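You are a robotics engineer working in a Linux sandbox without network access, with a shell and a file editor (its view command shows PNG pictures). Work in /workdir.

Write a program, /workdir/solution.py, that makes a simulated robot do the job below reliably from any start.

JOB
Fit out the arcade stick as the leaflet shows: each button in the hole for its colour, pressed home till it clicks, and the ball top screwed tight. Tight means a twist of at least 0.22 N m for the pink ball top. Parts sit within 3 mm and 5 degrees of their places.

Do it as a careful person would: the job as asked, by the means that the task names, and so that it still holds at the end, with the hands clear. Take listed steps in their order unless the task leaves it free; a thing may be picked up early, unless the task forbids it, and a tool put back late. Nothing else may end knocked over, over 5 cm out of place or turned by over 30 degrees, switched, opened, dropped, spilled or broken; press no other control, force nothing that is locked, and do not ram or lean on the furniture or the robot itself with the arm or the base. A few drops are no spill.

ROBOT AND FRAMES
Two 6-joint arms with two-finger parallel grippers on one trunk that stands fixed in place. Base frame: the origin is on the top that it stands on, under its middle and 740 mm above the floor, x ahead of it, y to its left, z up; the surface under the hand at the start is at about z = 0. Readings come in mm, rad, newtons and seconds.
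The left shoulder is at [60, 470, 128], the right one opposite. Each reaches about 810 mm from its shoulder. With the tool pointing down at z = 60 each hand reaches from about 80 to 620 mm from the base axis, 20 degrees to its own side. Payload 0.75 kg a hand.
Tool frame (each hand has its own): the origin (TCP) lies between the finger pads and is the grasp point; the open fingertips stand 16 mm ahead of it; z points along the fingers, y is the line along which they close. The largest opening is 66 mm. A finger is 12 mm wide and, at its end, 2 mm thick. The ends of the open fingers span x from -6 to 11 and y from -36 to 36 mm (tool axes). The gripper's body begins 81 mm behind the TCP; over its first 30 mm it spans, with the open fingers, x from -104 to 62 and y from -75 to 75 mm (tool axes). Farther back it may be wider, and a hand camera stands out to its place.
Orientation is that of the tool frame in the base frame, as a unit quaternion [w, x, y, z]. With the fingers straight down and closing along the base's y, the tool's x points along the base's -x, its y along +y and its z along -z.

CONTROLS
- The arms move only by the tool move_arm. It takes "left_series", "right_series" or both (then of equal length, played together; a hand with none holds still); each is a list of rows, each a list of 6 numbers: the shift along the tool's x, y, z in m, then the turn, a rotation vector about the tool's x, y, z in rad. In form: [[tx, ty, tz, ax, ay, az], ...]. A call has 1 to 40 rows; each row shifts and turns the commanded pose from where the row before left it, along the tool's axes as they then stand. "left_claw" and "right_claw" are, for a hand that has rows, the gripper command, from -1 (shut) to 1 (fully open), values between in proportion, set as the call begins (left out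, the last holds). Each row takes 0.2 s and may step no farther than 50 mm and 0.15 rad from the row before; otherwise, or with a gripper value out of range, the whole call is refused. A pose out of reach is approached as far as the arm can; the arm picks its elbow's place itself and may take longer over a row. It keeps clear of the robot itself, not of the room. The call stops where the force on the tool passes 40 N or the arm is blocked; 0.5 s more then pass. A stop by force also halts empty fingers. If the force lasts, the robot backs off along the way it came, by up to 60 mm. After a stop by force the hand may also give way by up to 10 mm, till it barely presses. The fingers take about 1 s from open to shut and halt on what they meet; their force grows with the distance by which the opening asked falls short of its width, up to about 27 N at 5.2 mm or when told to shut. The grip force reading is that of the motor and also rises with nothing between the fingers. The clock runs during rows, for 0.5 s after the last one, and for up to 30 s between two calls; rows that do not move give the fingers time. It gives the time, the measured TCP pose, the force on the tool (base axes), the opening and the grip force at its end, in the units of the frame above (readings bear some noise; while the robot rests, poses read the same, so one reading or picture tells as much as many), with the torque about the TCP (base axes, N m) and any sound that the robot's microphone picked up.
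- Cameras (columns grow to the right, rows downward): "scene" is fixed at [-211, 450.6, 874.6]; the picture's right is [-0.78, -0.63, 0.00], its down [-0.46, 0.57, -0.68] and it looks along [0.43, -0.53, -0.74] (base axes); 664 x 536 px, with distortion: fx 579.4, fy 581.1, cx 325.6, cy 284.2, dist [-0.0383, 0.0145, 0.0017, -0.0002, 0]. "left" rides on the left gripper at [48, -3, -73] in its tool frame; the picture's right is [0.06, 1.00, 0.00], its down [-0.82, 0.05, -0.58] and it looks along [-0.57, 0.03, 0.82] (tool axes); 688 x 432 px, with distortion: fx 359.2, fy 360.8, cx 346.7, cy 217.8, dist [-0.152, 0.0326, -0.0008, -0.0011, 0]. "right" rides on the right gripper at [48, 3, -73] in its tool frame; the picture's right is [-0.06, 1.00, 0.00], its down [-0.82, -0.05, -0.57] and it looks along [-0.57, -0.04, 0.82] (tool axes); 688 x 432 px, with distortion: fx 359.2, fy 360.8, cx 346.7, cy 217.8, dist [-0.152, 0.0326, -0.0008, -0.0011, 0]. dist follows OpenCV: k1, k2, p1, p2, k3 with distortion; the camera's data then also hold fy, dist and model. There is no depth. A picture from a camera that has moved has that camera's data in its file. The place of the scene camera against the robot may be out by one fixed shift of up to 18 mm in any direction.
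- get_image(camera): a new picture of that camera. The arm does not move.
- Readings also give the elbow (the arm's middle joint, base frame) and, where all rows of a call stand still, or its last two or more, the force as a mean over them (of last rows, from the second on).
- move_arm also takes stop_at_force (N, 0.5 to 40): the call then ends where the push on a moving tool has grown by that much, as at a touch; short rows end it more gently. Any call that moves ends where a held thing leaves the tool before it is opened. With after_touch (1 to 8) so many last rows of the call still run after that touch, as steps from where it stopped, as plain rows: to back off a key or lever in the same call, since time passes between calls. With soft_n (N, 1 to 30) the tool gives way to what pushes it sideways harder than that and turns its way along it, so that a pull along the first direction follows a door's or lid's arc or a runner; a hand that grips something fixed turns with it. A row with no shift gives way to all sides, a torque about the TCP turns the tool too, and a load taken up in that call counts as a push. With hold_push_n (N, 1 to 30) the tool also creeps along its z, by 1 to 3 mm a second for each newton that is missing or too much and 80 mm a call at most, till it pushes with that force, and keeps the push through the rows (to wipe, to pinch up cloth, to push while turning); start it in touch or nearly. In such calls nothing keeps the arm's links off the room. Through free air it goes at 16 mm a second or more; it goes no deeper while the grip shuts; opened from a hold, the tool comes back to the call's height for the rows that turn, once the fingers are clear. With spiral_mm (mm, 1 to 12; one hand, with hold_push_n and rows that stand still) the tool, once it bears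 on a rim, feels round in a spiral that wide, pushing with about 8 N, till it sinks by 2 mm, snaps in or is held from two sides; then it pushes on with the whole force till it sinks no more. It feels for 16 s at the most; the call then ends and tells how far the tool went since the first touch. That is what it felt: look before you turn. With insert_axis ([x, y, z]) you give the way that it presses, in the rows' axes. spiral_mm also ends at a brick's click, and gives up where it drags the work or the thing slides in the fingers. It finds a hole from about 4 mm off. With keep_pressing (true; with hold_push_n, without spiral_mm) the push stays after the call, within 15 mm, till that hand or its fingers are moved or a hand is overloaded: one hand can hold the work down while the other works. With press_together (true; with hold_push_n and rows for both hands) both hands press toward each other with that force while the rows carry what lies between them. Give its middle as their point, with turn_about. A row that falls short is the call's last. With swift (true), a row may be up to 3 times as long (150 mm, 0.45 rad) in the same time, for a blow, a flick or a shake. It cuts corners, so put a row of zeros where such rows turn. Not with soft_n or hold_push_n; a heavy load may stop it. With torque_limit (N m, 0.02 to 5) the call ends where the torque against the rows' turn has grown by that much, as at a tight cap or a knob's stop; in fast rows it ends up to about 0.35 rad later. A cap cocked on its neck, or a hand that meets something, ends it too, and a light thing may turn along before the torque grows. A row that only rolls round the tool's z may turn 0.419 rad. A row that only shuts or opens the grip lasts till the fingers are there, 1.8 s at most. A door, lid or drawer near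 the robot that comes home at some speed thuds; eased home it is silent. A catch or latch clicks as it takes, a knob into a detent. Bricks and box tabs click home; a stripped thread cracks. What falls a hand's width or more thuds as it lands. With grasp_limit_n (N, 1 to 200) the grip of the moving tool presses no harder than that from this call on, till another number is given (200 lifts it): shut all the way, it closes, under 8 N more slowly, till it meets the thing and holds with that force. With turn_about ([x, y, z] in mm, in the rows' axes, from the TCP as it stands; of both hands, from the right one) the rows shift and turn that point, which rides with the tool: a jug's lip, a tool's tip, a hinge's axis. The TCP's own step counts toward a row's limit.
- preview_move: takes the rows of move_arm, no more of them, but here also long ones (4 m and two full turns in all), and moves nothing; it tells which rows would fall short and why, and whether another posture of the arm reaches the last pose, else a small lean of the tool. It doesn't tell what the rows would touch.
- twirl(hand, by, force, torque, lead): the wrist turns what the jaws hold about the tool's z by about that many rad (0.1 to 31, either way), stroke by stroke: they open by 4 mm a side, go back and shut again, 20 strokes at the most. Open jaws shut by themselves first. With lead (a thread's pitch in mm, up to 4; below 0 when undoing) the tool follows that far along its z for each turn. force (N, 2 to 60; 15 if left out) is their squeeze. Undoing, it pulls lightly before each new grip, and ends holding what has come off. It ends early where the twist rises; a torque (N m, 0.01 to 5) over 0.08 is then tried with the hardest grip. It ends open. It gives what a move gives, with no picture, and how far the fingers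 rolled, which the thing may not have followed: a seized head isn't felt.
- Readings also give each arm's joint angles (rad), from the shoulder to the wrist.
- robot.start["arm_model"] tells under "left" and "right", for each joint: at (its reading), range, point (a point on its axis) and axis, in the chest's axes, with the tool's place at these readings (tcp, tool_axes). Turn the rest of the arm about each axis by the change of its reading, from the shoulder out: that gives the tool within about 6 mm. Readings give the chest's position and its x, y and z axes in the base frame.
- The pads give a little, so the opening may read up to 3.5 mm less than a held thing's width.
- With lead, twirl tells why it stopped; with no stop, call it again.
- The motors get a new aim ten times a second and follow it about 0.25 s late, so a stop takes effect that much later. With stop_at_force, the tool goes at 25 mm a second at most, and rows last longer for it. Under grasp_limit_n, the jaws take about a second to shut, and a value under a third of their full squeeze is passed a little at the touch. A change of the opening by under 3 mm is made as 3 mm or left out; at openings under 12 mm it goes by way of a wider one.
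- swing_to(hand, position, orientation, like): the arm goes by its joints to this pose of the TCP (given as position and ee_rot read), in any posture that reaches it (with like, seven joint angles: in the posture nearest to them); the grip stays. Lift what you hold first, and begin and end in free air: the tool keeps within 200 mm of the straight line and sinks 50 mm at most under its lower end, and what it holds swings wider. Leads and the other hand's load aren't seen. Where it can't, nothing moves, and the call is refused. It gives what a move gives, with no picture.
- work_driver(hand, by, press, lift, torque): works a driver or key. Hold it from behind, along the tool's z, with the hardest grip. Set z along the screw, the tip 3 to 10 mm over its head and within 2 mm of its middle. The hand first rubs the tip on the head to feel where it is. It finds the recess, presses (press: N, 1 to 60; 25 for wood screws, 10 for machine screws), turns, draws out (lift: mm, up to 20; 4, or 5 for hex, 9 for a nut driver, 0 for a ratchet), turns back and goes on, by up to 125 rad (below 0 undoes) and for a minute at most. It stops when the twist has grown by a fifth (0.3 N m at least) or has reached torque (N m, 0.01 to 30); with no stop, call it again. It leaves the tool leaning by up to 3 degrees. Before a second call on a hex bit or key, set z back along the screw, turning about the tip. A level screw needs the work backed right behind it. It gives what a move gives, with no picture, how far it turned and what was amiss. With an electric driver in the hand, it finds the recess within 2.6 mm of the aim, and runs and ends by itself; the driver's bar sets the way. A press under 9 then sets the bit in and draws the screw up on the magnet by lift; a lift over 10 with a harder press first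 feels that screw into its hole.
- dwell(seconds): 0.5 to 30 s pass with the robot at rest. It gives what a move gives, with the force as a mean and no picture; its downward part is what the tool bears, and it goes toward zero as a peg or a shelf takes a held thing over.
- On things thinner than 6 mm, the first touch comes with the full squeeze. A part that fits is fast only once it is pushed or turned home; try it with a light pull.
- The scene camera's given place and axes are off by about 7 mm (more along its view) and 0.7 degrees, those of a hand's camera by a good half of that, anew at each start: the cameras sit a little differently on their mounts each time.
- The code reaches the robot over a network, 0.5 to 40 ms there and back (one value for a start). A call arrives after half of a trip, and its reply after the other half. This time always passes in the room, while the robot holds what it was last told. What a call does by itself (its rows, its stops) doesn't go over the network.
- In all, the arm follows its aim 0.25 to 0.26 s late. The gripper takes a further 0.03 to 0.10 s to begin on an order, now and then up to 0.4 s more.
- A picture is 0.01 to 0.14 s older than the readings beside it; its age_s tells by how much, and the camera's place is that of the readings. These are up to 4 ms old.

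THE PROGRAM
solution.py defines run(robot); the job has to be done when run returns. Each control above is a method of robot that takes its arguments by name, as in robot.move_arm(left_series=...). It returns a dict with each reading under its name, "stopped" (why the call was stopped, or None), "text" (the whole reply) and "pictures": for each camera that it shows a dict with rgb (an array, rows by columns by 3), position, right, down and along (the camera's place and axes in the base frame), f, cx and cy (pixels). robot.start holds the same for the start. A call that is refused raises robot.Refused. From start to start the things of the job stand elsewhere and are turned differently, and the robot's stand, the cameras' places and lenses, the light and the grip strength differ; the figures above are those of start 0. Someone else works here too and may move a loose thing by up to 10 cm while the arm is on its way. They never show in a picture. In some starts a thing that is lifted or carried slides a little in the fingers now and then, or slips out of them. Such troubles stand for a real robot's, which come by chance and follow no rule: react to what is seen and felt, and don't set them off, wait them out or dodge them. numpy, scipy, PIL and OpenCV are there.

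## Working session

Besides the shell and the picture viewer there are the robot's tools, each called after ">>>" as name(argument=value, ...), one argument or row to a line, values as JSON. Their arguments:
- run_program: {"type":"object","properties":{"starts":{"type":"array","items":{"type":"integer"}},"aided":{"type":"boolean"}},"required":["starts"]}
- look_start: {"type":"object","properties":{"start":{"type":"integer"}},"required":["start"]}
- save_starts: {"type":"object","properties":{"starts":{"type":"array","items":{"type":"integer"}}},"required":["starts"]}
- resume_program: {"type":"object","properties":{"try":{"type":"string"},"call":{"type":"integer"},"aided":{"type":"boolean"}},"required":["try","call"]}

Start 0 reads:
clock: 0.0
left_position: [395.8, 470.5, 203.8]
left_ee_rot: [-0.005, 0.0, 1.0, -0.001]
left_contact_force: [-0.6, 0.7, -0.6]
left_ft_torque: [0.02, 0.02, -0.02]
left_finger_gap: 65.9
left_grasp_force: 0.0
left_joint angles: [-0.002, -0.068, 0.0, 1.731, 0.002, 1.489, -0.003]
left_elbow: [98.9, 470.1, 430.9]
right_position: [309.2, -461.9, 347.4]
right_ee_rot: [-0.004, 0.0, 1.0, 0.0]
right_contact_force: [-0.1, 0.5, 0.4]
right_ft_torque: [0.06, 0.02, 0.03]
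right_finger_gap: 65.9
right_grasp_force: 0.1
right_joint angles: [0.033, -0.283, 0.0, 1.463, 0.0, 1.97, 0.031]
right_elbow: [33.0, -471.0, 433.0]
chest position: [-0.1, 0.1, 128.1]
chest axes: [[1.0, 0.0, 0.0], [0.0, 1.0, 0.0], [0.0, 0.0, 1.0]]
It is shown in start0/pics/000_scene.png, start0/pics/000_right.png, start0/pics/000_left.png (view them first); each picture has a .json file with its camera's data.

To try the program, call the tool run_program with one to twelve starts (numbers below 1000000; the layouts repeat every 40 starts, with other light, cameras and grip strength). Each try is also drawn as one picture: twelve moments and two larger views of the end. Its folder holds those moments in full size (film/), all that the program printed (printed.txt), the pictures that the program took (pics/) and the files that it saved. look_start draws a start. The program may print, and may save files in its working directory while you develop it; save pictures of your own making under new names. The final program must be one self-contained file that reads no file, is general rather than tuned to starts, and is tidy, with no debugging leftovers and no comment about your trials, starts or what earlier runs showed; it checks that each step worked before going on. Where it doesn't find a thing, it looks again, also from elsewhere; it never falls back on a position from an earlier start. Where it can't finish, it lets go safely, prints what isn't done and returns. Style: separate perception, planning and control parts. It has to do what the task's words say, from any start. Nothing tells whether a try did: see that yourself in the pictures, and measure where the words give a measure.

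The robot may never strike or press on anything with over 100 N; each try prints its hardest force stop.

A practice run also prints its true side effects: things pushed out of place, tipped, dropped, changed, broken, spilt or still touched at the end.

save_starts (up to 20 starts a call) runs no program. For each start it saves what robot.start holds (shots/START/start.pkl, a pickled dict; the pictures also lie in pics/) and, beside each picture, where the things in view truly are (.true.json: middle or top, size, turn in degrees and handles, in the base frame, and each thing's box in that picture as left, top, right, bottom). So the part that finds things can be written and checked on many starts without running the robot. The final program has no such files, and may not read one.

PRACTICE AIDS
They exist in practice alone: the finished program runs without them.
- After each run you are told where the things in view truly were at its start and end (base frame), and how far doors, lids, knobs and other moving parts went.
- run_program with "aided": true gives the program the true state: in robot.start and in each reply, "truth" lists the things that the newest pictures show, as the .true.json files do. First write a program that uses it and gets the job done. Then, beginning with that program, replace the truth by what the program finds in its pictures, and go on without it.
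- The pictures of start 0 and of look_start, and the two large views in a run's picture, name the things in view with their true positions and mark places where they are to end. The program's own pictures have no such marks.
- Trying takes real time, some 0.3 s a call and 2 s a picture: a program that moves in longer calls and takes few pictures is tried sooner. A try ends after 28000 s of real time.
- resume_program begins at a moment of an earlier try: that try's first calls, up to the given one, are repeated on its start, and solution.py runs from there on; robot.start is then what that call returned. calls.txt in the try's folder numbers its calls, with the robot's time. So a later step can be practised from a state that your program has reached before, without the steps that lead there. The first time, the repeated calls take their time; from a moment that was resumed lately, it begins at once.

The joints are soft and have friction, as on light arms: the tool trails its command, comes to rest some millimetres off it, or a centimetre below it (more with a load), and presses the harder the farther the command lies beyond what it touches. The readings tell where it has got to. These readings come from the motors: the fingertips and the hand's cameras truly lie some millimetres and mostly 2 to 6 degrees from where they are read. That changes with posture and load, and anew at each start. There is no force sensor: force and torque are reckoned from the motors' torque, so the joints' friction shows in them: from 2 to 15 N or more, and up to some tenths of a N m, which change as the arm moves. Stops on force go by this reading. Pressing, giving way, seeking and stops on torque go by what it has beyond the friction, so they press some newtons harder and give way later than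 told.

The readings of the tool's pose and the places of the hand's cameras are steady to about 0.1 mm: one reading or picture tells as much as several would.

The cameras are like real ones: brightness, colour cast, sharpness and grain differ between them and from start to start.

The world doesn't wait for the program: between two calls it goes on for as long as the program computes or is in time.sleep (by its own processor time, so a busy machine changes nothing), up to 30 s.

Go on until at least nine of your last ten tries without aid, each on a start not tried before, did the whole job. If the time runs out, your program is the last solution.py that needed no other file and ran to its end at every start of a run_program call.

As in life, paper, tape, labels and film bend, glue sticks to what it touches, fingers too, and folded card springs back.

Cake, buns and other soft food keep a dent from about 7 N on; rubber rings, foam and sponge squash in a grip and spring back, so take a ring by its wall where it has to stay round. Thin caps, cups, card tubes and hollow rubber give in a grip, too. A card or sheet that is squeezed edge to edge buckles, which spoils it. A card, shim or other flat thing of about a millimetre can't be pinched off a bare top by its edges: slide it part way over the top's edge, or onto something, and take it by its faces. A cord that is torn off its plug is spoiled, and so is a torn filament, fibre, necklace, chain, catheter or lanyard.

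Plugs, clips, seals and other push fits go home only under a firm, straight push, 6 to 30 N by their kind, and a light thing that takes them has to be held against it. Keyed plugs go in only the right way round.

```bash
cd /workdir; ls -laR . | head -50; for f in start0/pics/*.json; do echo $f; cat $f; echo; done; nproc; free -g; python3 -c "import cv2, scipy, numpy; print(cv2.__version__, scipy.__version__, numpy.__version__)"
```

```text
.:
total 16
drwxr-xr-x  4 agent agent 4096 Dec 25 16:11 .
drwxr-xr-x 22 root  root  4096 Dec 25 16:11 ..
drwxr-xr-x  2 agent agent 4096 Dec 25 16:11 pics
drwxr-xr-x  3 agent agent 4096 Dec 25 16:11 start0

./pics:
total 8
drwxr-xr-x 2 agent agent 4096 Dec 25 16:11 .
drwxr-xr-x 4 agent agent 4096 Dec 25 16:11 ..

./start0:
total 12
drwxr-xr-x 3 agent agent 4096 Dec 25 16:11 .
drwxr-xr-x 4 agent agent 4096 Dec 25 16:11 ..
drwxr-xr-x 2 agent agent 4096 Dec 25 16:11 pics

./start0/pics:
total 1308
drwxr-xr-x 2 agent agent   4096 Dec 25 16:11 .
drwxr-xr-x 3 agent agent   4096 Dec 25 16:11 ..
-rw-r--r-- 1 agent agent    274 Jan  1  1970 000_left.json
-rw-r--r-- 1 agent agent 350969 Jan  1  1970 000_left.png
-rw-r--r-- 1 agent agent    275 Jan  1  1970 000_right.json
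-rw-r--r-- 1 agent agent 421467 Jan  1  1970 000_right.png
-rw-r--r-- 1 agent agent    276 Jan  1  1970 000_scene.json
-rw-r--r-- 1 agent agent 541445 Jan  1  1970 000_scene.png
start0/pics/000_left.json
{"position": [349.3, 467.7, 276.8], "right": [-0.0601, 0.9982, -0.001], "down": [0.8231, 0.0501, 0.5657], "along": [0.5647, 0.0331, -0.8246], "f": 359.2, "cx": 346.7, "cy": 217.8, "fy": 360.8, "dist": [-0.152, 0.0326, -0.0008, -0.0011, 0], "model": "radial", "age_s": 0.104}
start0/pics/000_right.json
{"position": [261.9, -458.4, 420.4], "right": [0.0594, 0.9982, -0.0014], "down": [0.8212, -0.048, 0.5687], "along": [0.5676, -0.035, -0.8226], "f": 359.2, "cx": 346.7, "cy": 217.8, "fy": 360.8, "dist": [-0.152, 0.0326, -0.0008, -0.0011, 0], "model": "radial", "age_s": 0.083}
start0/pics/000_scene.json
{"position": [-211.0, 450.6, 874.6], "right": [-0.7779, -0.6283, 0.0], "down": [-0.4623, 0.5723, -0.6773], "along": [0.4256, -0.5269, -0.7357], "f": 579.4, "cx": 325.6, "cy": 284.2, "fy": 581.1, "dist": [-0.0383, 0.0145, 0.0017, -0.0002, 0], "model": "radial", "age_s": 0.084}
2
               total        used        free      shared  buff/cache   available
Mem:               3           0           3           0           0           3
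Swap:              0           0           0
4.12.0 1.16.1 2.3.5
```

View /workdir/start0/pics/000_scene.png

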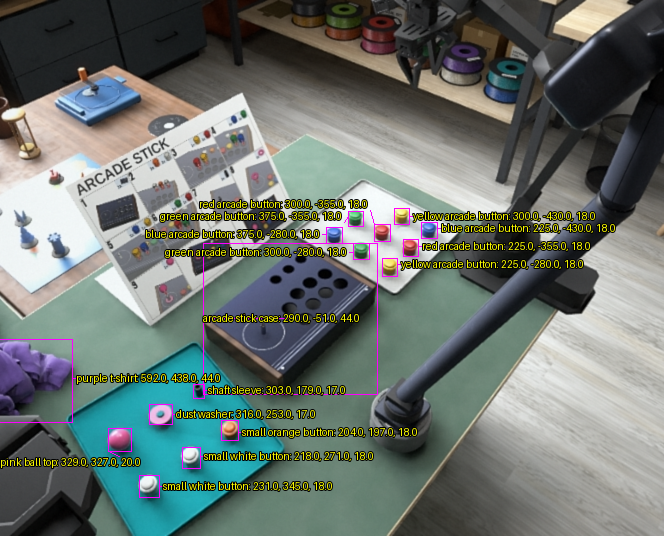

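View /workdir/start0/pics/000_right.png

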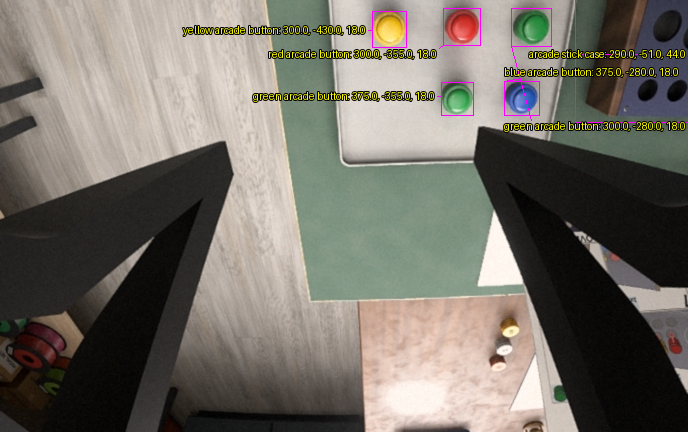

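View /workdir/start0/pics/000_left.png

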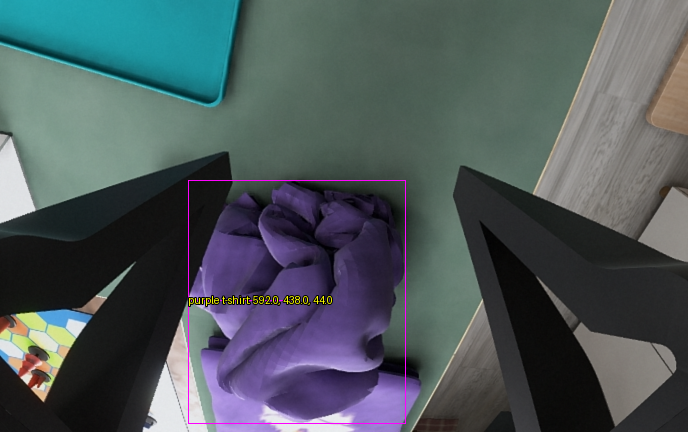

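>>> save_starts(
  starts=[0,1,2,3,4,5,6,7,8,9,10,11,12,13,14,15,16,17,18,19],
)

```text
shots/0: start.pkl, pics/000_scene.true.json, pics/000_right.true.json, pics/000_left.true.json
shots/1: start.pkl, pics/000_scene.true.json, pics/000_right.true.json, pics/000_left.true.json
shots/2: start.pkl, pics/000_scene.true.json, pics/000_right.true.json, pics/000_left.true.json
shots/3: start.pkl, pics/000_scene.true.json, pics/000_right.true.json, pics/000_left.true.json
shots/4: start.pkl, pics/000_scene.true.json, pics/000_right.true.json, pics/000_left.true.json
shots/5: start.pkl, pics/000_scene.true.json, pics/000_right.true.json, pics/000_left.true.json
shots/6: start.pkl, pics/000_scene.true.json, pics/000_right.true.json, pics/000_left.true.json
shots/7: start.pkl, pics/000_scene.true.json, pics/000_right.true.json, pics/000_left.true.json
shots/8: start.pkl, pics/000_scene.true.json, pics/000_right.true.json, pics/000_left.true.json
shots/9: start.pkl, pics/000_scene.true.json, pics/000_right.true.json, pics/000_left.true.json
shots/10: start.pkl, pics/000_scene.true.json, pics/000_right.true.json, pics/000_left.true.json
shots/11: start.pkl, pics/000_scene.true.json, pics/000_right.true.json, pics/000_left.true.json
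shots/12: start.pkl, pics/000_scene.true.json, pics/000_right.true.json, pics/000_left.true.json
shots/13: start.pkl, pics/000_scene.true.json, pics/000_right.true.json, pics/000_left.true.json
shots/14: start.pkl, pics/000_scene.true.json, pics/000_right.true.json, pics/000_left.true.json
shots/15: start.pkl, pics/000_scene.true.json, pics/000_right.true.json, pics/000_left.true.json
shots/16: start.pkl, pics/000_scene.true.json, pics/000_right.true.json, pics/000_left.true.json
shots/17: start.pkl, pics/000_scene.true.json, pics/000_right.true.json, pics/000_left.true.json
shots/18: start.pkl, pics/000_scene.true.json, pics/000_right.true.json, pics/000_left.true.json
shots/19: start.pkl, pics/000_scene.true.json, pics/000_right.true.json, pics/000_left.true.json
```

>>> look_start(
  start=1,
)

```text
clock: 0.0
left_position: [396.8, 469.8, 298.7]
left_ee_rot: [-0.004, 0.0, 1.0, 0.002]
left_contact_force: [-0.6, -0.2, -1.0]
left_ft_torque: [0.0, 0.02, -0.02]
left_finger_gap: 66.0
left_grasp_force: 0.1
left_joint angles: [0.002, -0.044, 0.0, 1.384, -0.003, 1.81, 0.002]
left_elbow: [107.0, 469.8, 430.0]
right_position: [296.7, -445.2, 302.4]
right_ee_rot: [-0.003, -0.001, 1.0, -0.002]
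right_contact_force: [0.6, 0.7, -0.2]
right_ft_torque: [0.0, 0.02, -0.01]
right_finger_gap: 66.0
right_grasp_force: 0.0
right_joint angles: [0.106, -0.367, 0.0, 1.691, -0.002, 1.824, 0.103]
right_elbow: [7.8, -474.9, 429.1]
chest position: [-0.0, 0.0, 127.9]
chest axes: [[1.0, 0.0, 0.0], [0.0, 1.0, 0.0], [0.0, 0.0, 1.0]]
pictures: runs/002_start1/pics/000_scene.png, runs/002_start1/pics/000_right.png, runs/002_start1/pics/000_left.png
```

```bash
cd /workdir; ls shots/0 shots/0/pics; cat shots/0/pics/000_scene.true.json; python3 -c "
import pickle
d=pickle.load(open('shots/0/start.pkl','rb'))
for k,v in d.items():
    if k=='pictures':
        for c,p in v.items(): print(c,{a:(b if a!='rgb' else b.shape) for a,b in p.items()})
    else: print(k,repr(v))
"
```

```text
shots/0:
pics
start.pkl

shots/0/pics:
000_left.json
000_left.png
000_left.true.json
000_right.json
000_right.png
000_right.true.json
000_scene.json
000_scene.png
000_scene.true.json
{"time_s": 0.0, "things": [{"name": "arcade stick case", "centre": [290.0, -51.0, 44.0], "size": [280.0, 192.0, 88.0], "yaw": -90.0, "tilt": 0, "foot_top_z": [0.0, 89.0], "box": [203, 243, 377, 394]}, {"name": "shaft sleeve", "centre": [303.0, 179.0, 17.0], "size": [13.0, 13.0, 25.0], "yaw": -100.0, "tilt": 0, "foot_top_z": [4.0, 29.0], "box": [193, 384, 204, 398]}, {"name": "dust washer", "centre": [316.0, 253.0, 17.0], "size": [38.0, 38.0, 2.0], "yaw": -100.0, "tilt": 0, "foot_top_z": [16.0, 18.0], "box": [149, 404, 172, 424]}, {"name": "red arcade button", "centre": [300.0, -355.0, 18.0], "size": [33.0, 33.0, 28.0], "yaw": -90.0, "tilt": 0, "foot_top_z": [4.0, 32.0], "box": [374, 224, 390, 241]}, {"name": "yellow arcade button", "centre": [225.0, -280.0, 18.0], "size": [33.0, 33.0, 28.0], "yaw": -90.0, "tilt": 0, "foot_top_z":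 [4.0, 32.0], "box": [382, 258, 397, 276]}, {"name": "green arcade button", "centre": [375.0, -355.0, 18.0], "size": [33.0, 33.0, 28.0], "yaw": -90.0, "tilt": 0, "foot_top_z": [4.0, 32.0], "box": [348, 211, 363, 226]}, {"name": "blue arcade button", "centre": [225.0, -430.0, 18.0], "size": [33.0, 33.0, 28.0], "yaw": -90.0, "tilt": 0, "foot_top_z": [4.0, 32.0], "box": [421, 222, 437, 238]}, {"name": "yellow arcade button", "centre": [300.0, -430.0, 18.0], "size": [33.0, 33.0, 28.0], "yaw": -90.0, "tilt": 0, "foot_top_z": [4.0, 32.0], "box": [394, 208, 409, 224]}, {"name": "blue arcade button", "centre": [375.0, -280.0, 18.0], "size": [33.0, 33.0, 28.0], "yaw": -90.0, "tilt": 0, "foot_top_z": [4.0, 32.0], "box": [326, 227, 342, 243]}, {"name": "red arcade button", "centre": [225.0, -355.0, 18.0], "size": [33.0, 33.0, 28.0], "yaw": -90.0, "tilt": 0, "foot_top_z": [4.0, 32.0], "box": [403, 239, 418, 256]}, {"name": "green arcade button", "centre": [300.0, -280.0, 18.0], "size": [33.0, 33.0, 28.0], "yaw": -90.0, "tilt": 0, "foot_top_z": [4.0, 32.0], "box": [353, 243, 369, 259]}, {"name": "small white button", "centre": [218.0, 271.0, 18.0], "size": [27.0, 27.0, 28.0], "yaw": -100.0, "tilt": 0, "foot_top_z": [4.0, 32.0], "box": [182, 447, 200, 468]}, {"name": "small orange button", "centre": [204.0, 197.0, 18.0], "size": [27.0, 27.0, 28.0], "yaw": -100.0, "tilt": 0, "foot_top_z": [4.0, 32.0], "box": [221, 420, 238, 440]}, {"name": "small white button", "centre": [231.0, 345.0, 18.0], "size": [27.0, 27.0, 28.0], "yaw": -100.0, "tilt": 0, "foot_top_z": [4.0, 32.0], "box": [139, 475, 159, 497]}, {"name": "pink ball top", "centre": [329.0, 327.0, 20.0], "size": [35.0, 35.0, 33.0], "yaw": -100.0, "tilt": 0, "foot_top_z": [4.0, 37.0], "box": [108, 428, 131, 451]}, {"name": "purple t-shirt",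 "centre": [592.0, 438.0, 44.0], "corners": [[655.0, 513.0, 61.0], [502.0, 509.0, 3.0], [527.0, 290.0, 7.0], [676.0, 337.0, 2.0]], "top_z": 144.0, "own_corners": [[498.0, 430.0, 3.0], [602.0, 456.0, 2.0], [511.0, 309.0, 12.0], [523.0, 497.0, 1.0]], "lies_open": 0.12, "neck": [702.0, 406.0, 5.0], "box": [-30, 339, 72, 422]}]}stopped None
text 'clock: 0.0\nleft_position: [395.8, 470.5, 203.8]\nleft_ee_rot: [-0.005, 0.0, 1.0, -0.001]\nleft_contact_force: [-0.6, 0.7, -0.6]\nleft_ft_torque: [0.02, 0.02, -0.02]\nleft_finger_gap: 65.9\nleft_grasp_force: 0.0\nleft_joint angles: [-0.002, -0.068, 0.0, 1.731, 0.002, 1.489, -0.003]\nleft_elbow: [98.9, 470.1, 430.9]\nright_position: [309.2, -461.9, 347.4]\nright_ee_rot: [-0.004, 0.0, 1.0, 0.0]\nright_contact_force: [-0.1, 0.5, 0.4]\nright_ft_torque: [0.06, 0.02, 0.03]\nright_finger_gap: 65.9\nright_grasp_force: 0.1\nright_joint angles: [0.033, -0.283, 0.0, 1.463, 0.0, 1.97, 0.031]\nright_elbow: [33.0, -471.0, 433.0]\nchest position: [-0.1, 0.1, 128.1]\nchest axes: [[1.0, 0.0, 0.0], [0.0, 1.0, 0.0], [0.0, 0.0, 1.0]]'
clock 0.0
left_position [395.8, 470.5, 203.8]
left_ee_rot [-0.005, 0.0, 1.0, -0.001]
left_contact_force [-0.6, 0.7, -0.6]
left_ft_torque [0.02, 0.02, -0.02]
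left_finger_gap 65.9
left_grasp_force 0.0
left_joint angles [-0.002, -0.068, 0.0, 1.731, 0.002, 1.489, -0.003]
left_elbow [98.9, 470.1, 430.9]
right_position [309.2, -461.9, 347.4]
right_ee_rot [-0.004, 0.0, 1.0, 0.0]
right_contact_force [-0.1, 0.5, 0.4]
right_ft_torque [0.06, 0.02, 0.03]
right_finger_gap 65.9
right_grasp_force 0.1
right_joint angles [0.033, -0.283, 0.0, 1.463, 0.0, 1.97, 0.031]
right_elbow [33.0, -471.0, 433.0]
chest position [-0.1, 0.1, 128.1]
chest axes [[1.0, 0.0, 0.0], [0.0, 1.0, 0.0], [0.0, 0.0, 1.0]]
scene {'position': array([-211. ,  450.6,  874.6]), 'right': array([-0.7779, -0.6283,  0.    ]), 'down': array([-0.4623,  0.5723, -0.6773]), 'along': array([ 0.4256, -0.5269, -0.7357]), 'f': 579.4, 'cx': 325.6, 'cy': 284.2, 'fy': 581.1, 'dist': array([-0.0383,  0.0145,  0.0017, -0.0002,  0.    ]), 'model': 'radial', 'age_s': 0.084, 'rgb': (536, 664, 3)}
right {'position': array([ 261.9, -458.4,  420.4]), 'right': array([ 0.0594,  0.9982, -0.0014]), 'down': array([ 0.8212, -0.048 ,  0.5687]), 'along': array([ 0.5676, -0.035 , -0.8226]), 'f': 359.2, 'cx': 346.7, 'cy': 217.8, 'fy': 360.8, 'dist': array([-0.152 ,  0.0326, -0.0008, -0.0011,  0.    ]), 'model': 'radial', 'age_s': 0.083, 'rgb': (432, 688, 3)}
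left {'position': array([349.3, 467.7, 276.8]), 'right': array([-0.0601,  0.9982, -0.001 ]), 'down': array([0.8231, 0.0501, 0.5657]), 'along': array([ 0.5647,  0.0331, -0.8246]), 'f': 359.2, 'cx': 346.7, 'cy': 217.8, 'fy': 360.8, 'dist': array([-0.152 ,  0.0326, -0.0008, -0.0011,  0.    ]), 'model': 'radial', 'age_s': 0.104, 'rgb': (432, 688, 3)}
arm_model {'left': {'at': [-0.00262, -0.0672, 0.0, 1.73067, 0.0014, 1.48929, -0.00367], 'range': [[-3.05433, 3.05433], [-1.81514, 1.22173], [0.0, 0.0], [0.03491, 3.10669], [-3.05433, 3.05433], [-1.8326, 2.19911], [-3.05433, 3.05433]], 'point': [[60.0, 470.0, -48.0], [60.0, 470.0, 0.0], [60.0, 470.0, 0.0], [99.3, 470.1, 303.4], [298.4, 470.6, 284.9], [398.0, 470.9, 275.6], [396.8, 470.7, 170.9]], 'axis': [[0.0, 0.0, -1.0], [-0.0026, 1.0, 0.0], [0.0, 0.0, 0.0], [-0.0026, 1.0, 0.0], [-0.9957, -0.0026, 0.0925], [-0.0027, 1.0, -0.0015], [0.0112, 0.0015, 0.9999]], 'slides': [False, False, False, False, False, False, False], 'tcp': [395.8, 470.6, 75.9], 'tool_axes': [[-0.9999, 0.0002, 0.0104], [0.0002, 1.0, -0.0015], [-0.0104, -0.0015, -0.9999]]}, 'right': {'at': [0.03281, -0.28292, 0.0, 1.46241, -0.00052, 1.96995, 0.03194], 'range': [[-3.05433, 3.05433], [-1.81514, 1.22173], [0.0, 0.0], [0.03491, 3.10669], [-3.05433, 3.05433], [-1.8326, 2.19911], [-3.05433, 3.05433]], 'point': [[60.0, -470.0, -48.0], [60.0, -470.0, 0.0], [60.0, -470.0, 0.0], [33.4, -470.9, 304.7], [218.2, -464.8, 381.0], [310.6, -461.8, 419.1], [309.8, -461.8, 314.4]], 'axis': [[0.0, 0.0, 1.0], [-0.0328, 0.9995, 0.0], [0.0, 0.0, 0.0], [-0.0328, 0.9995, 0.0], [0.9239, 0.0303, 0.3813], [-0.0326, 0.9995, -0.0004], [-0.0079, -0.0007, -1.0]], 'slides': [False, False, False, False, False, False, False], 'tcp': [309.1, -461.9, 219.4], 'tool_axes': [[-1.0, 0.0002, 0.0071], [0.0002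, 1.0, -0.0007], [-0.0071, -0.0007, -1.0]]}}
```

View /workdir/runs/002_start1/pics/000_scene.png

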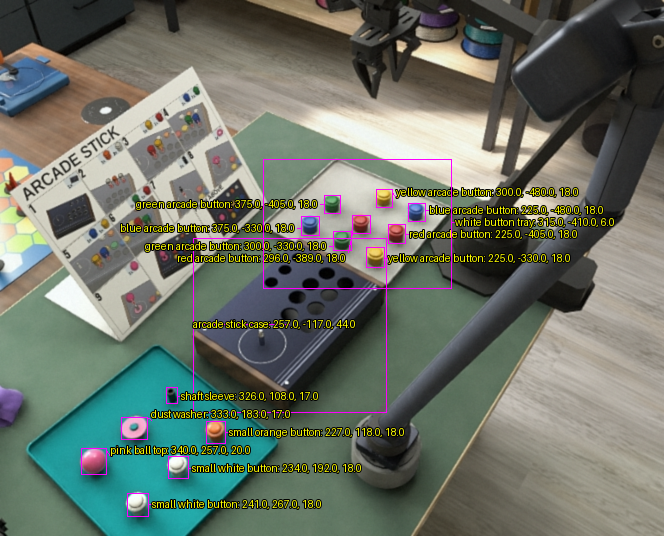

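>>> save_starts(
  starts=[20,21,22,23,24,25,26,27,28,29,30,31,32,33,34,35,36,37,38,39],
)

```text
shots/20: start.pkl, pics/000_scene.true.json, pics/000_right.true.json, pics/000_left.true.json
shots/21: start.pkl, pics/000_scene.true.json, pics/000_right.true.json, pics/000_left.true.json
shots/22: start.pkl, pics/000_scene.true.json, pics/000_right.true.json, pics/000_left.true.json
shots/23: start.pkl, pics/000_scene.true.json, pics/000_right.true.json, pics/000_left.true.json
shots/24: start.pkl, pics/000_scene.true.json, pics/000_right.true.json, pics/000_left.true.json
shots/25: start.pkl, pics/000_scene.true.json, pics/000_right.true.json, pics/000_left.true.json
shots/26: start.pkl, pics/000_scene.true.json, pics/000_right.true.json, pics/000_left.true.json
shots/27: start.pkl, pics/000_scene.true.json, pics/000_right.true.json, pics/000_left.true.json
shots/28: start.pkl, pics/000_scene.true.json, pics/000_right.true.json, pics/000_left.true.json
shots/29: start.pkl, pics/000_scene.true.json, pics/000_right.true.json, pics/000_left.true.json
shots/30: start.pkl, pics/000_scene.true.json, pics/000_right.true.json, pics/000_left.true.json
shots/31: start.pkl, pics/000_scene.true.json, pics/000_right.true.json, pics/000_left.true.json
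shots/32: start.pkl, pics/000_scene.true.json, pics/000_right.true.json, pics/000_left.true.json
shots/33: start.pkl, pics/000_scene.true.json, pics/000_right.true.json, pics/000_left.true.json
shots/34: start.pkl, pics/000_scene.true.json, pics/000_right.true.json, pics/000_left.true.json
shots/35: start.pkl, pics/000_scene.true.json, pics/000_right.true.json, pics/000_left.true.json
shots/36: start.pkl, pics/000_scene.true.json, pics/000_right.true.json, pics/000_left.true.json
shots/37: start.pkl, pics/000_scene.true.json, pics/000_right.true.json, pics/000_left.true.json
shots/38: start.pkl, pics/000_scene.true.json, pics/000_right.true.json, pics/000_left.true.json
shots/39: start.pkl, pics/000_scene.true.json, pics/000_right.true.json, pics/000_left.true.json
```

```bash
cd /workdir; mkdir -p dev; python3 -c "
import pickle, json, numpy as np, cv2
ims=[]
for s in range(40):
    d=pickle.load(open(f'shots/{s}/start.pkl','rb'))
    t=json.load(open(f'shots/{s}/pics/000_scene.true.json'))
    c=[x for x in t['things'] if 'case' in x['name']][0]
    print(s, c['centre'], c['yaw'], c['size'], d['left_position'], d['right_position'], d['pictures']['scene']['position'], d['pictures']['scene']['rgb'].shape, round(d['pictures']['scene']['f']), d['chest position'], len(t['things']))
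    im=d['pictures']['scene']['rgb'][:,:,::-1].copy()
    cv2.putText(im,str(s),(10,30),0,1,(0,255,255),2)
    ims.append(cv2.resize(im,(664,536)))
for k in range(0,40,6):
    g=ims[k:k+6]
    while len(g)<6: g.append(np.zeros_like(g[0]))
    cv2.imwrite(f'dev/sheet{k//6}.png',np.vstack([np.hstack(g[:3]),np.hstack(g[3:])]))
"
```

```text
0 [290.0, -51.0, 44.0] -90.0 [280.0, 192.0, 88.0] [395.8, 470.5, 203.8] [309.2, -461.9, 347.4] [-211.   450.6  874.6] (536, 664, 3) 579 [-0.1, 0.1, 128.1] 16
1 [257.0, -117.0, 44.0] -92.0 [280.0, 192.0, 88.0] [396.8, 469.8, 298.7] [296.7, -445.2, 302.4] [-199.1  453.5  925. ] (536, 664, 3) 683 [-0.0, 0.0, 127.9] 16
2 [274.0, -66.0, 44.0] -95.0 [280.0, 192.0, 88.0] [396.3, 470.4, 272.2] [351.4, -476.7, 277.0] [-235.   572.7  792. ] (536, 664, 3) 546 [0.0, -0.0, 128.0] 16
3 [281.0, -64.0, 44.0] -96.0 [280.0, 192.0, 88.0] [395.7, 470.3, 205.1] [287.1, -304.7, 333.5] [-38.2 541.5 925.2] (536, 664, 3) 644 [-0.0, -0.0, 128.0] 16
4 [309.0, -57.0, 44.0] 85.0 [280.0, 192.0, 88.0] [396.6, 469.5, 257.4] [315.2, -403.6, 262.3] [-268.1  -38.6 1378.4] (536, 664, 3) 719 [0.0, -0.1, 128.0] 16
5 [278.0, -72.0, 44.0] -89.0 [280.0, 192.0, 88.0] [396.8, 469.8, 292.0] [298.6, -351.6, 296.6] [-203.3  516.6  853.3] (536, 664, 3) 664 [0.1, 0.1, 128.0] 16
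6 [289.0, -59.0, 44.0] 15.0 [280.0, 192.0, 88.0] [396.1, 469.4, 267.1] [346.2, -413.4, 271.7] [-19.2 526.  942.3] (536, 664, 3) 566 [-0.1, -0.0, 127.8] 16
7 [233.0, -31.0, 44.0] -7.0 [280.0, 192.0, 88.0] [395.5, 469.7, 204.4] [320.1, -490.8, 320.2] [-63.3 473.3 941.7] (536, 664, 3) 610 [0.1, 0.2, 128.2] 16
8 [241.0, -62.0, 44.0] -167.0 [280.0, 192.0, 88.0] [395.8, 470.5, 204.7] [292.3, -446.6, 333.9] [-121.2  537.8  888.2] (536, 664, 3) 685 [0.0, -0.0, 128.0] 16
9 [259.0, -119.0, 44.0] -167.0 [280.0, 192.0, 88.0] [395.5, 469.8, 204.8] [276.2, -371.7, 316.4] [-36.7 530.2 944.1] (536, 664, 3) 625 [0.1, 0.0, 128.0] 16
10 [258.0, -161.0, 44.0] 152.0 [280.0, 192.0, 88.0] [396.4, 469.9, 266.9] [345.2, -387.7, 273.1] [-432.9  799.4  997.5] (536, 664, 3) 688 [-0.1, 0.0, 128.0] 16
11 [278.0, -47.0, 44.0] 2.0 [280.0, 192.0, 88.0] [395.8, 469.6, 204.7] [282.1, -309.7, 314.0] [-420.6  879.4  904.6] (536, 664, 3) 719 [-0.1, 0.1, 128.0] 16
12 [271.0, -62.0, 44.0] -7.0 [280.0, 192.0, 88.0] [395.6, 470.6, 204.6] [346.9, -461.3, 336.2] [  48.3 -697.3  801.2] (536, 664, 3) 633 [0.1, 0.1, 127.9] 16
13 [251.0, -55.0, 44.0] 161.0 [280.0, 192.0, 88.0] [395.6, 469.8, 226.8] [375.6, -393.8, 231.8] [-270.   562.4 1245.5] (536, 664, 3) 719 [-0.0, 0.1, 127.9] 16
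14 [239.0, -107.0, 44.0] 98.0 [280.0, 192.0, 88.0] [397.2, 470.6, 302.2] [300.8, -326.6, 307.3] [-354.2  959.6  837.5] (536, 664, 3) 719 [0.1, 0.0, 127.9] 16
15 [279.0, -71.0, 44.0] -90.0 [280.0, 192.0, 88.0] [396.1, 470.5, 205.0] [273.9, -399.4, 352.9] [-299.5  610.1  688.1] (536, 664, 3) 680 [-0.1, 0.0, 127.8] 16
16 [271.0, -62.0, 44.0] -93.0 [280.0, 192.0, 88.0] [396.9, 469.9, 283.7] [289.5, -423.2, 288.2] [-145.9 -171.  1411.2] (536, 664, 3) 719 [0.0, 0.0, 127.9] 16
17 [259.0, -149.0, 44.0] -89.0 [280.0, 192.0, 88.0] [396.8, 469.7, 261.9] [325.5, -423.7, 266.8] [-15.4 511.8 963.3] (536, 664, 3) 621 [0.1, 0.0, 128.0] 16
18 [283.0, -58.0, 44.0] -93.0 [280.0, 192.0, 88.0] [396.8, 470.0, 268.8] [319.6, -333.4, 272.7] [-244.7  448.4  885. ] (536, 664, 3) 655 [0.1, -0.0, 128.0] 16
19 [289.0, -154.0, 44.0] -86.0 [280.0, 192.0, 88.0] [289.8, -1.0, 226.6] [342.4, -414.9, 296.4] [-312.8 -749.3 1135.2] (536, 664, 3) 719 [0.0, -0.2, 128.0] 16
20 [265.0, -133.0, 44.0] -172.0 [280.0, 192.0, 88.0] [395.3, 469.4, 204.3] [362.3, -386.4, 317.8] [-88.7 556.7 907.7] (536, 664, 3) 554 [0.1, -0.0, 128.0] 16
21 [293.0, -67.0, 44.0] -166.0 [280.0, 192.0, 88.0] [395.6, 470.5, 204.4] [277.1, -313.7, 345.0] [-41.1 539.7 925.9] (536, 664, 3) 625 [0.1, 0.0, 128.0] 16
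22 [231.0, -72.0, 44.0] 167.0 [280.0, 192.0, 88.0] [395.4, 470.9, 205.3] [270.0, -413.0, 336.1] [-34.3 510.2 956.4] (536, 664, 3) 610 [-0.0, 0.0, 128.1] 16
23 [280.0, -60.0, 44.0] -90.0 [280.0, 192.0, 88.0] [396.8, 470.0, 297.8] [285.5, -405.2, 302.4] [ -86.3 1000.8  948.2] (536, 664, 3) 719 [0.0, 0.2, 128.0] 16
24 [255.0, -67.0, 44.0] 1.0 [280.0, 192.0, 88.0] [395.9, 469.9, 205.0] [254.4, -332.9, 345.3] [  92.9 -802.9  653.5] (536, 664, 3) 687 [0.1, 0.1, 127.9] 16
25 [290.0, -80.0, 44.0] -175.0 [280.0, 192.0, 88.0] [397.2, 470.6, 305.4] [268.6, -379.1, 309.8] [-228.2  606.5  761.5] (536, 664, 3) 552 [0.1, 0.1, 127.8] 16
26 [294.0, -87.0, 44.0] -172.0 [280.0, 192.0, 88.0] [290.1, 0.1, 227.9] [286.8, -304.5, 341.2] [-395.   795.6  805.5] (536, 664, 3) 719 [0.0, 0.1, 128.0] 16
27 [253.0, -97.0, 44.0] -2.0 [280.0, 192.0, 88.0] [396.1, 470.3, 249.4] [313.6, -345.9, 254.3] [-187.3  551.5  847.2] (536, 664, 3) 511 [0.1, 0.0, 128.0] 16
28 [274.0, -49.0, 44.0] -171.0 [280.0, 192.0, 88.0] [396.2, 469.9, 204.8] [305.3, -358.0, 329.9] [-59.8 480.2 967.3] (536, 664, 3) 592 [0.1, -0.2, 127.9] 16
29 [257.0, -50.0, 44.0] -180.0 [280.0, 192.0, 88.0] [395.6, 470.6, 204.2] [275.5, -315.1, 354.8] [-111.5  436.2  964.6] (536, 664, 3) 625 [-0.0, 0.1, 127.9] 16
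30 [232.0, -75.0, 44.0] -169.0 [280.0, 192.0, 88.0] [396.7, 469.6, 292.8] [335.2, -456.5, 297.5] [-318.2  966.8  833.7] (536, 664, 3) 719 [-0.1, -0.0, 127.9] 16
31 [314.0, -56.0, 44.0] -92.0 [280.0, 192.0, 88.0] [290.3, -1.4, 229.5] [303.5, -406.2, 355.5] [-63.2 933.8 893.8] (536, 664, 3) 719 [-0.1, -0.1, 128.0] 16
32 [243.0, -161.0, 44.0] -96.0 [280.0, 192.0, 88.0] [395.6, 469.4, 204.7] [306.2, -454.8, 334.7] [-181.9  522.   893.4] (536, 664, 3) 514 [-0.0, 0.1, 127.9] 16
33 [315.0, -70.0, 44.0] -89.0 [280.0, 192.0, 88.0] [395.7, 470.6, 204.1] [265.6, -412.5, 316.4] [-410.2 -868.8  902.7] (536, 664, 3) 719 [-0.1, -0.0, 127.9] 16
34 [302.0, -59.0, 44.0] 85.0 [280.0, 192.0, 88.0] [395.6, 469.8, 204.0] [250.8, -366.9, 355.0] [-164.2  593.9  811.5] (536, 664, 3) 542 [-0.0, 0.2, 128.0] 15
35 [271.0, -55.0, 44.0] -21.0 [280.0, 192.0, 88.0] [396.9, 470.0, 264.7] [401.8, -433.1, 269.5] [-32.8 525.7 939.3] (536, 664, 3) 611 [0.2, 0.2, 128.0] 16
36 [288.0, -124.0, 44.0] -16.0 [280.0, 192.0, 88.0] [395.8, 470.3, 204.6] [272.8, -317.4, 349.8] [-132.3  554.2  886.6] (536, 664, 3) 659 [-0.1, -0.0, 128.1] 16
37 [273.0, -52.0, 44.0] -1.0 [280.0, 192.0, 88.0] [396.9, 470.3, 288.1] [300.0, -390.0, 292.0] [-121.6  568.9  865.6] (536, 664, 3) 522 [0.1, -0.1, 128.0] 16
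38 [233.0, -74.0, 44.0] 160.0 [280.0, 192.0, 88.0] [396.5, 470.9, 256.7] [351.9, -366.5, 261.2] [-279.6  474.5  837.7] (536, 664, 3) 719 [-0.0, 0.3, 127.9] 16
39 [275.0, -60.0, 44.0] -89.0 [280.0, 192.0, 88.0] [396.4, 470.0, 259.9] [339.4, -378.9, 264.4] [-166.   490.   888.5] (536, 664, 3) 632 [0.1, 0.1, 127.9] 16
```

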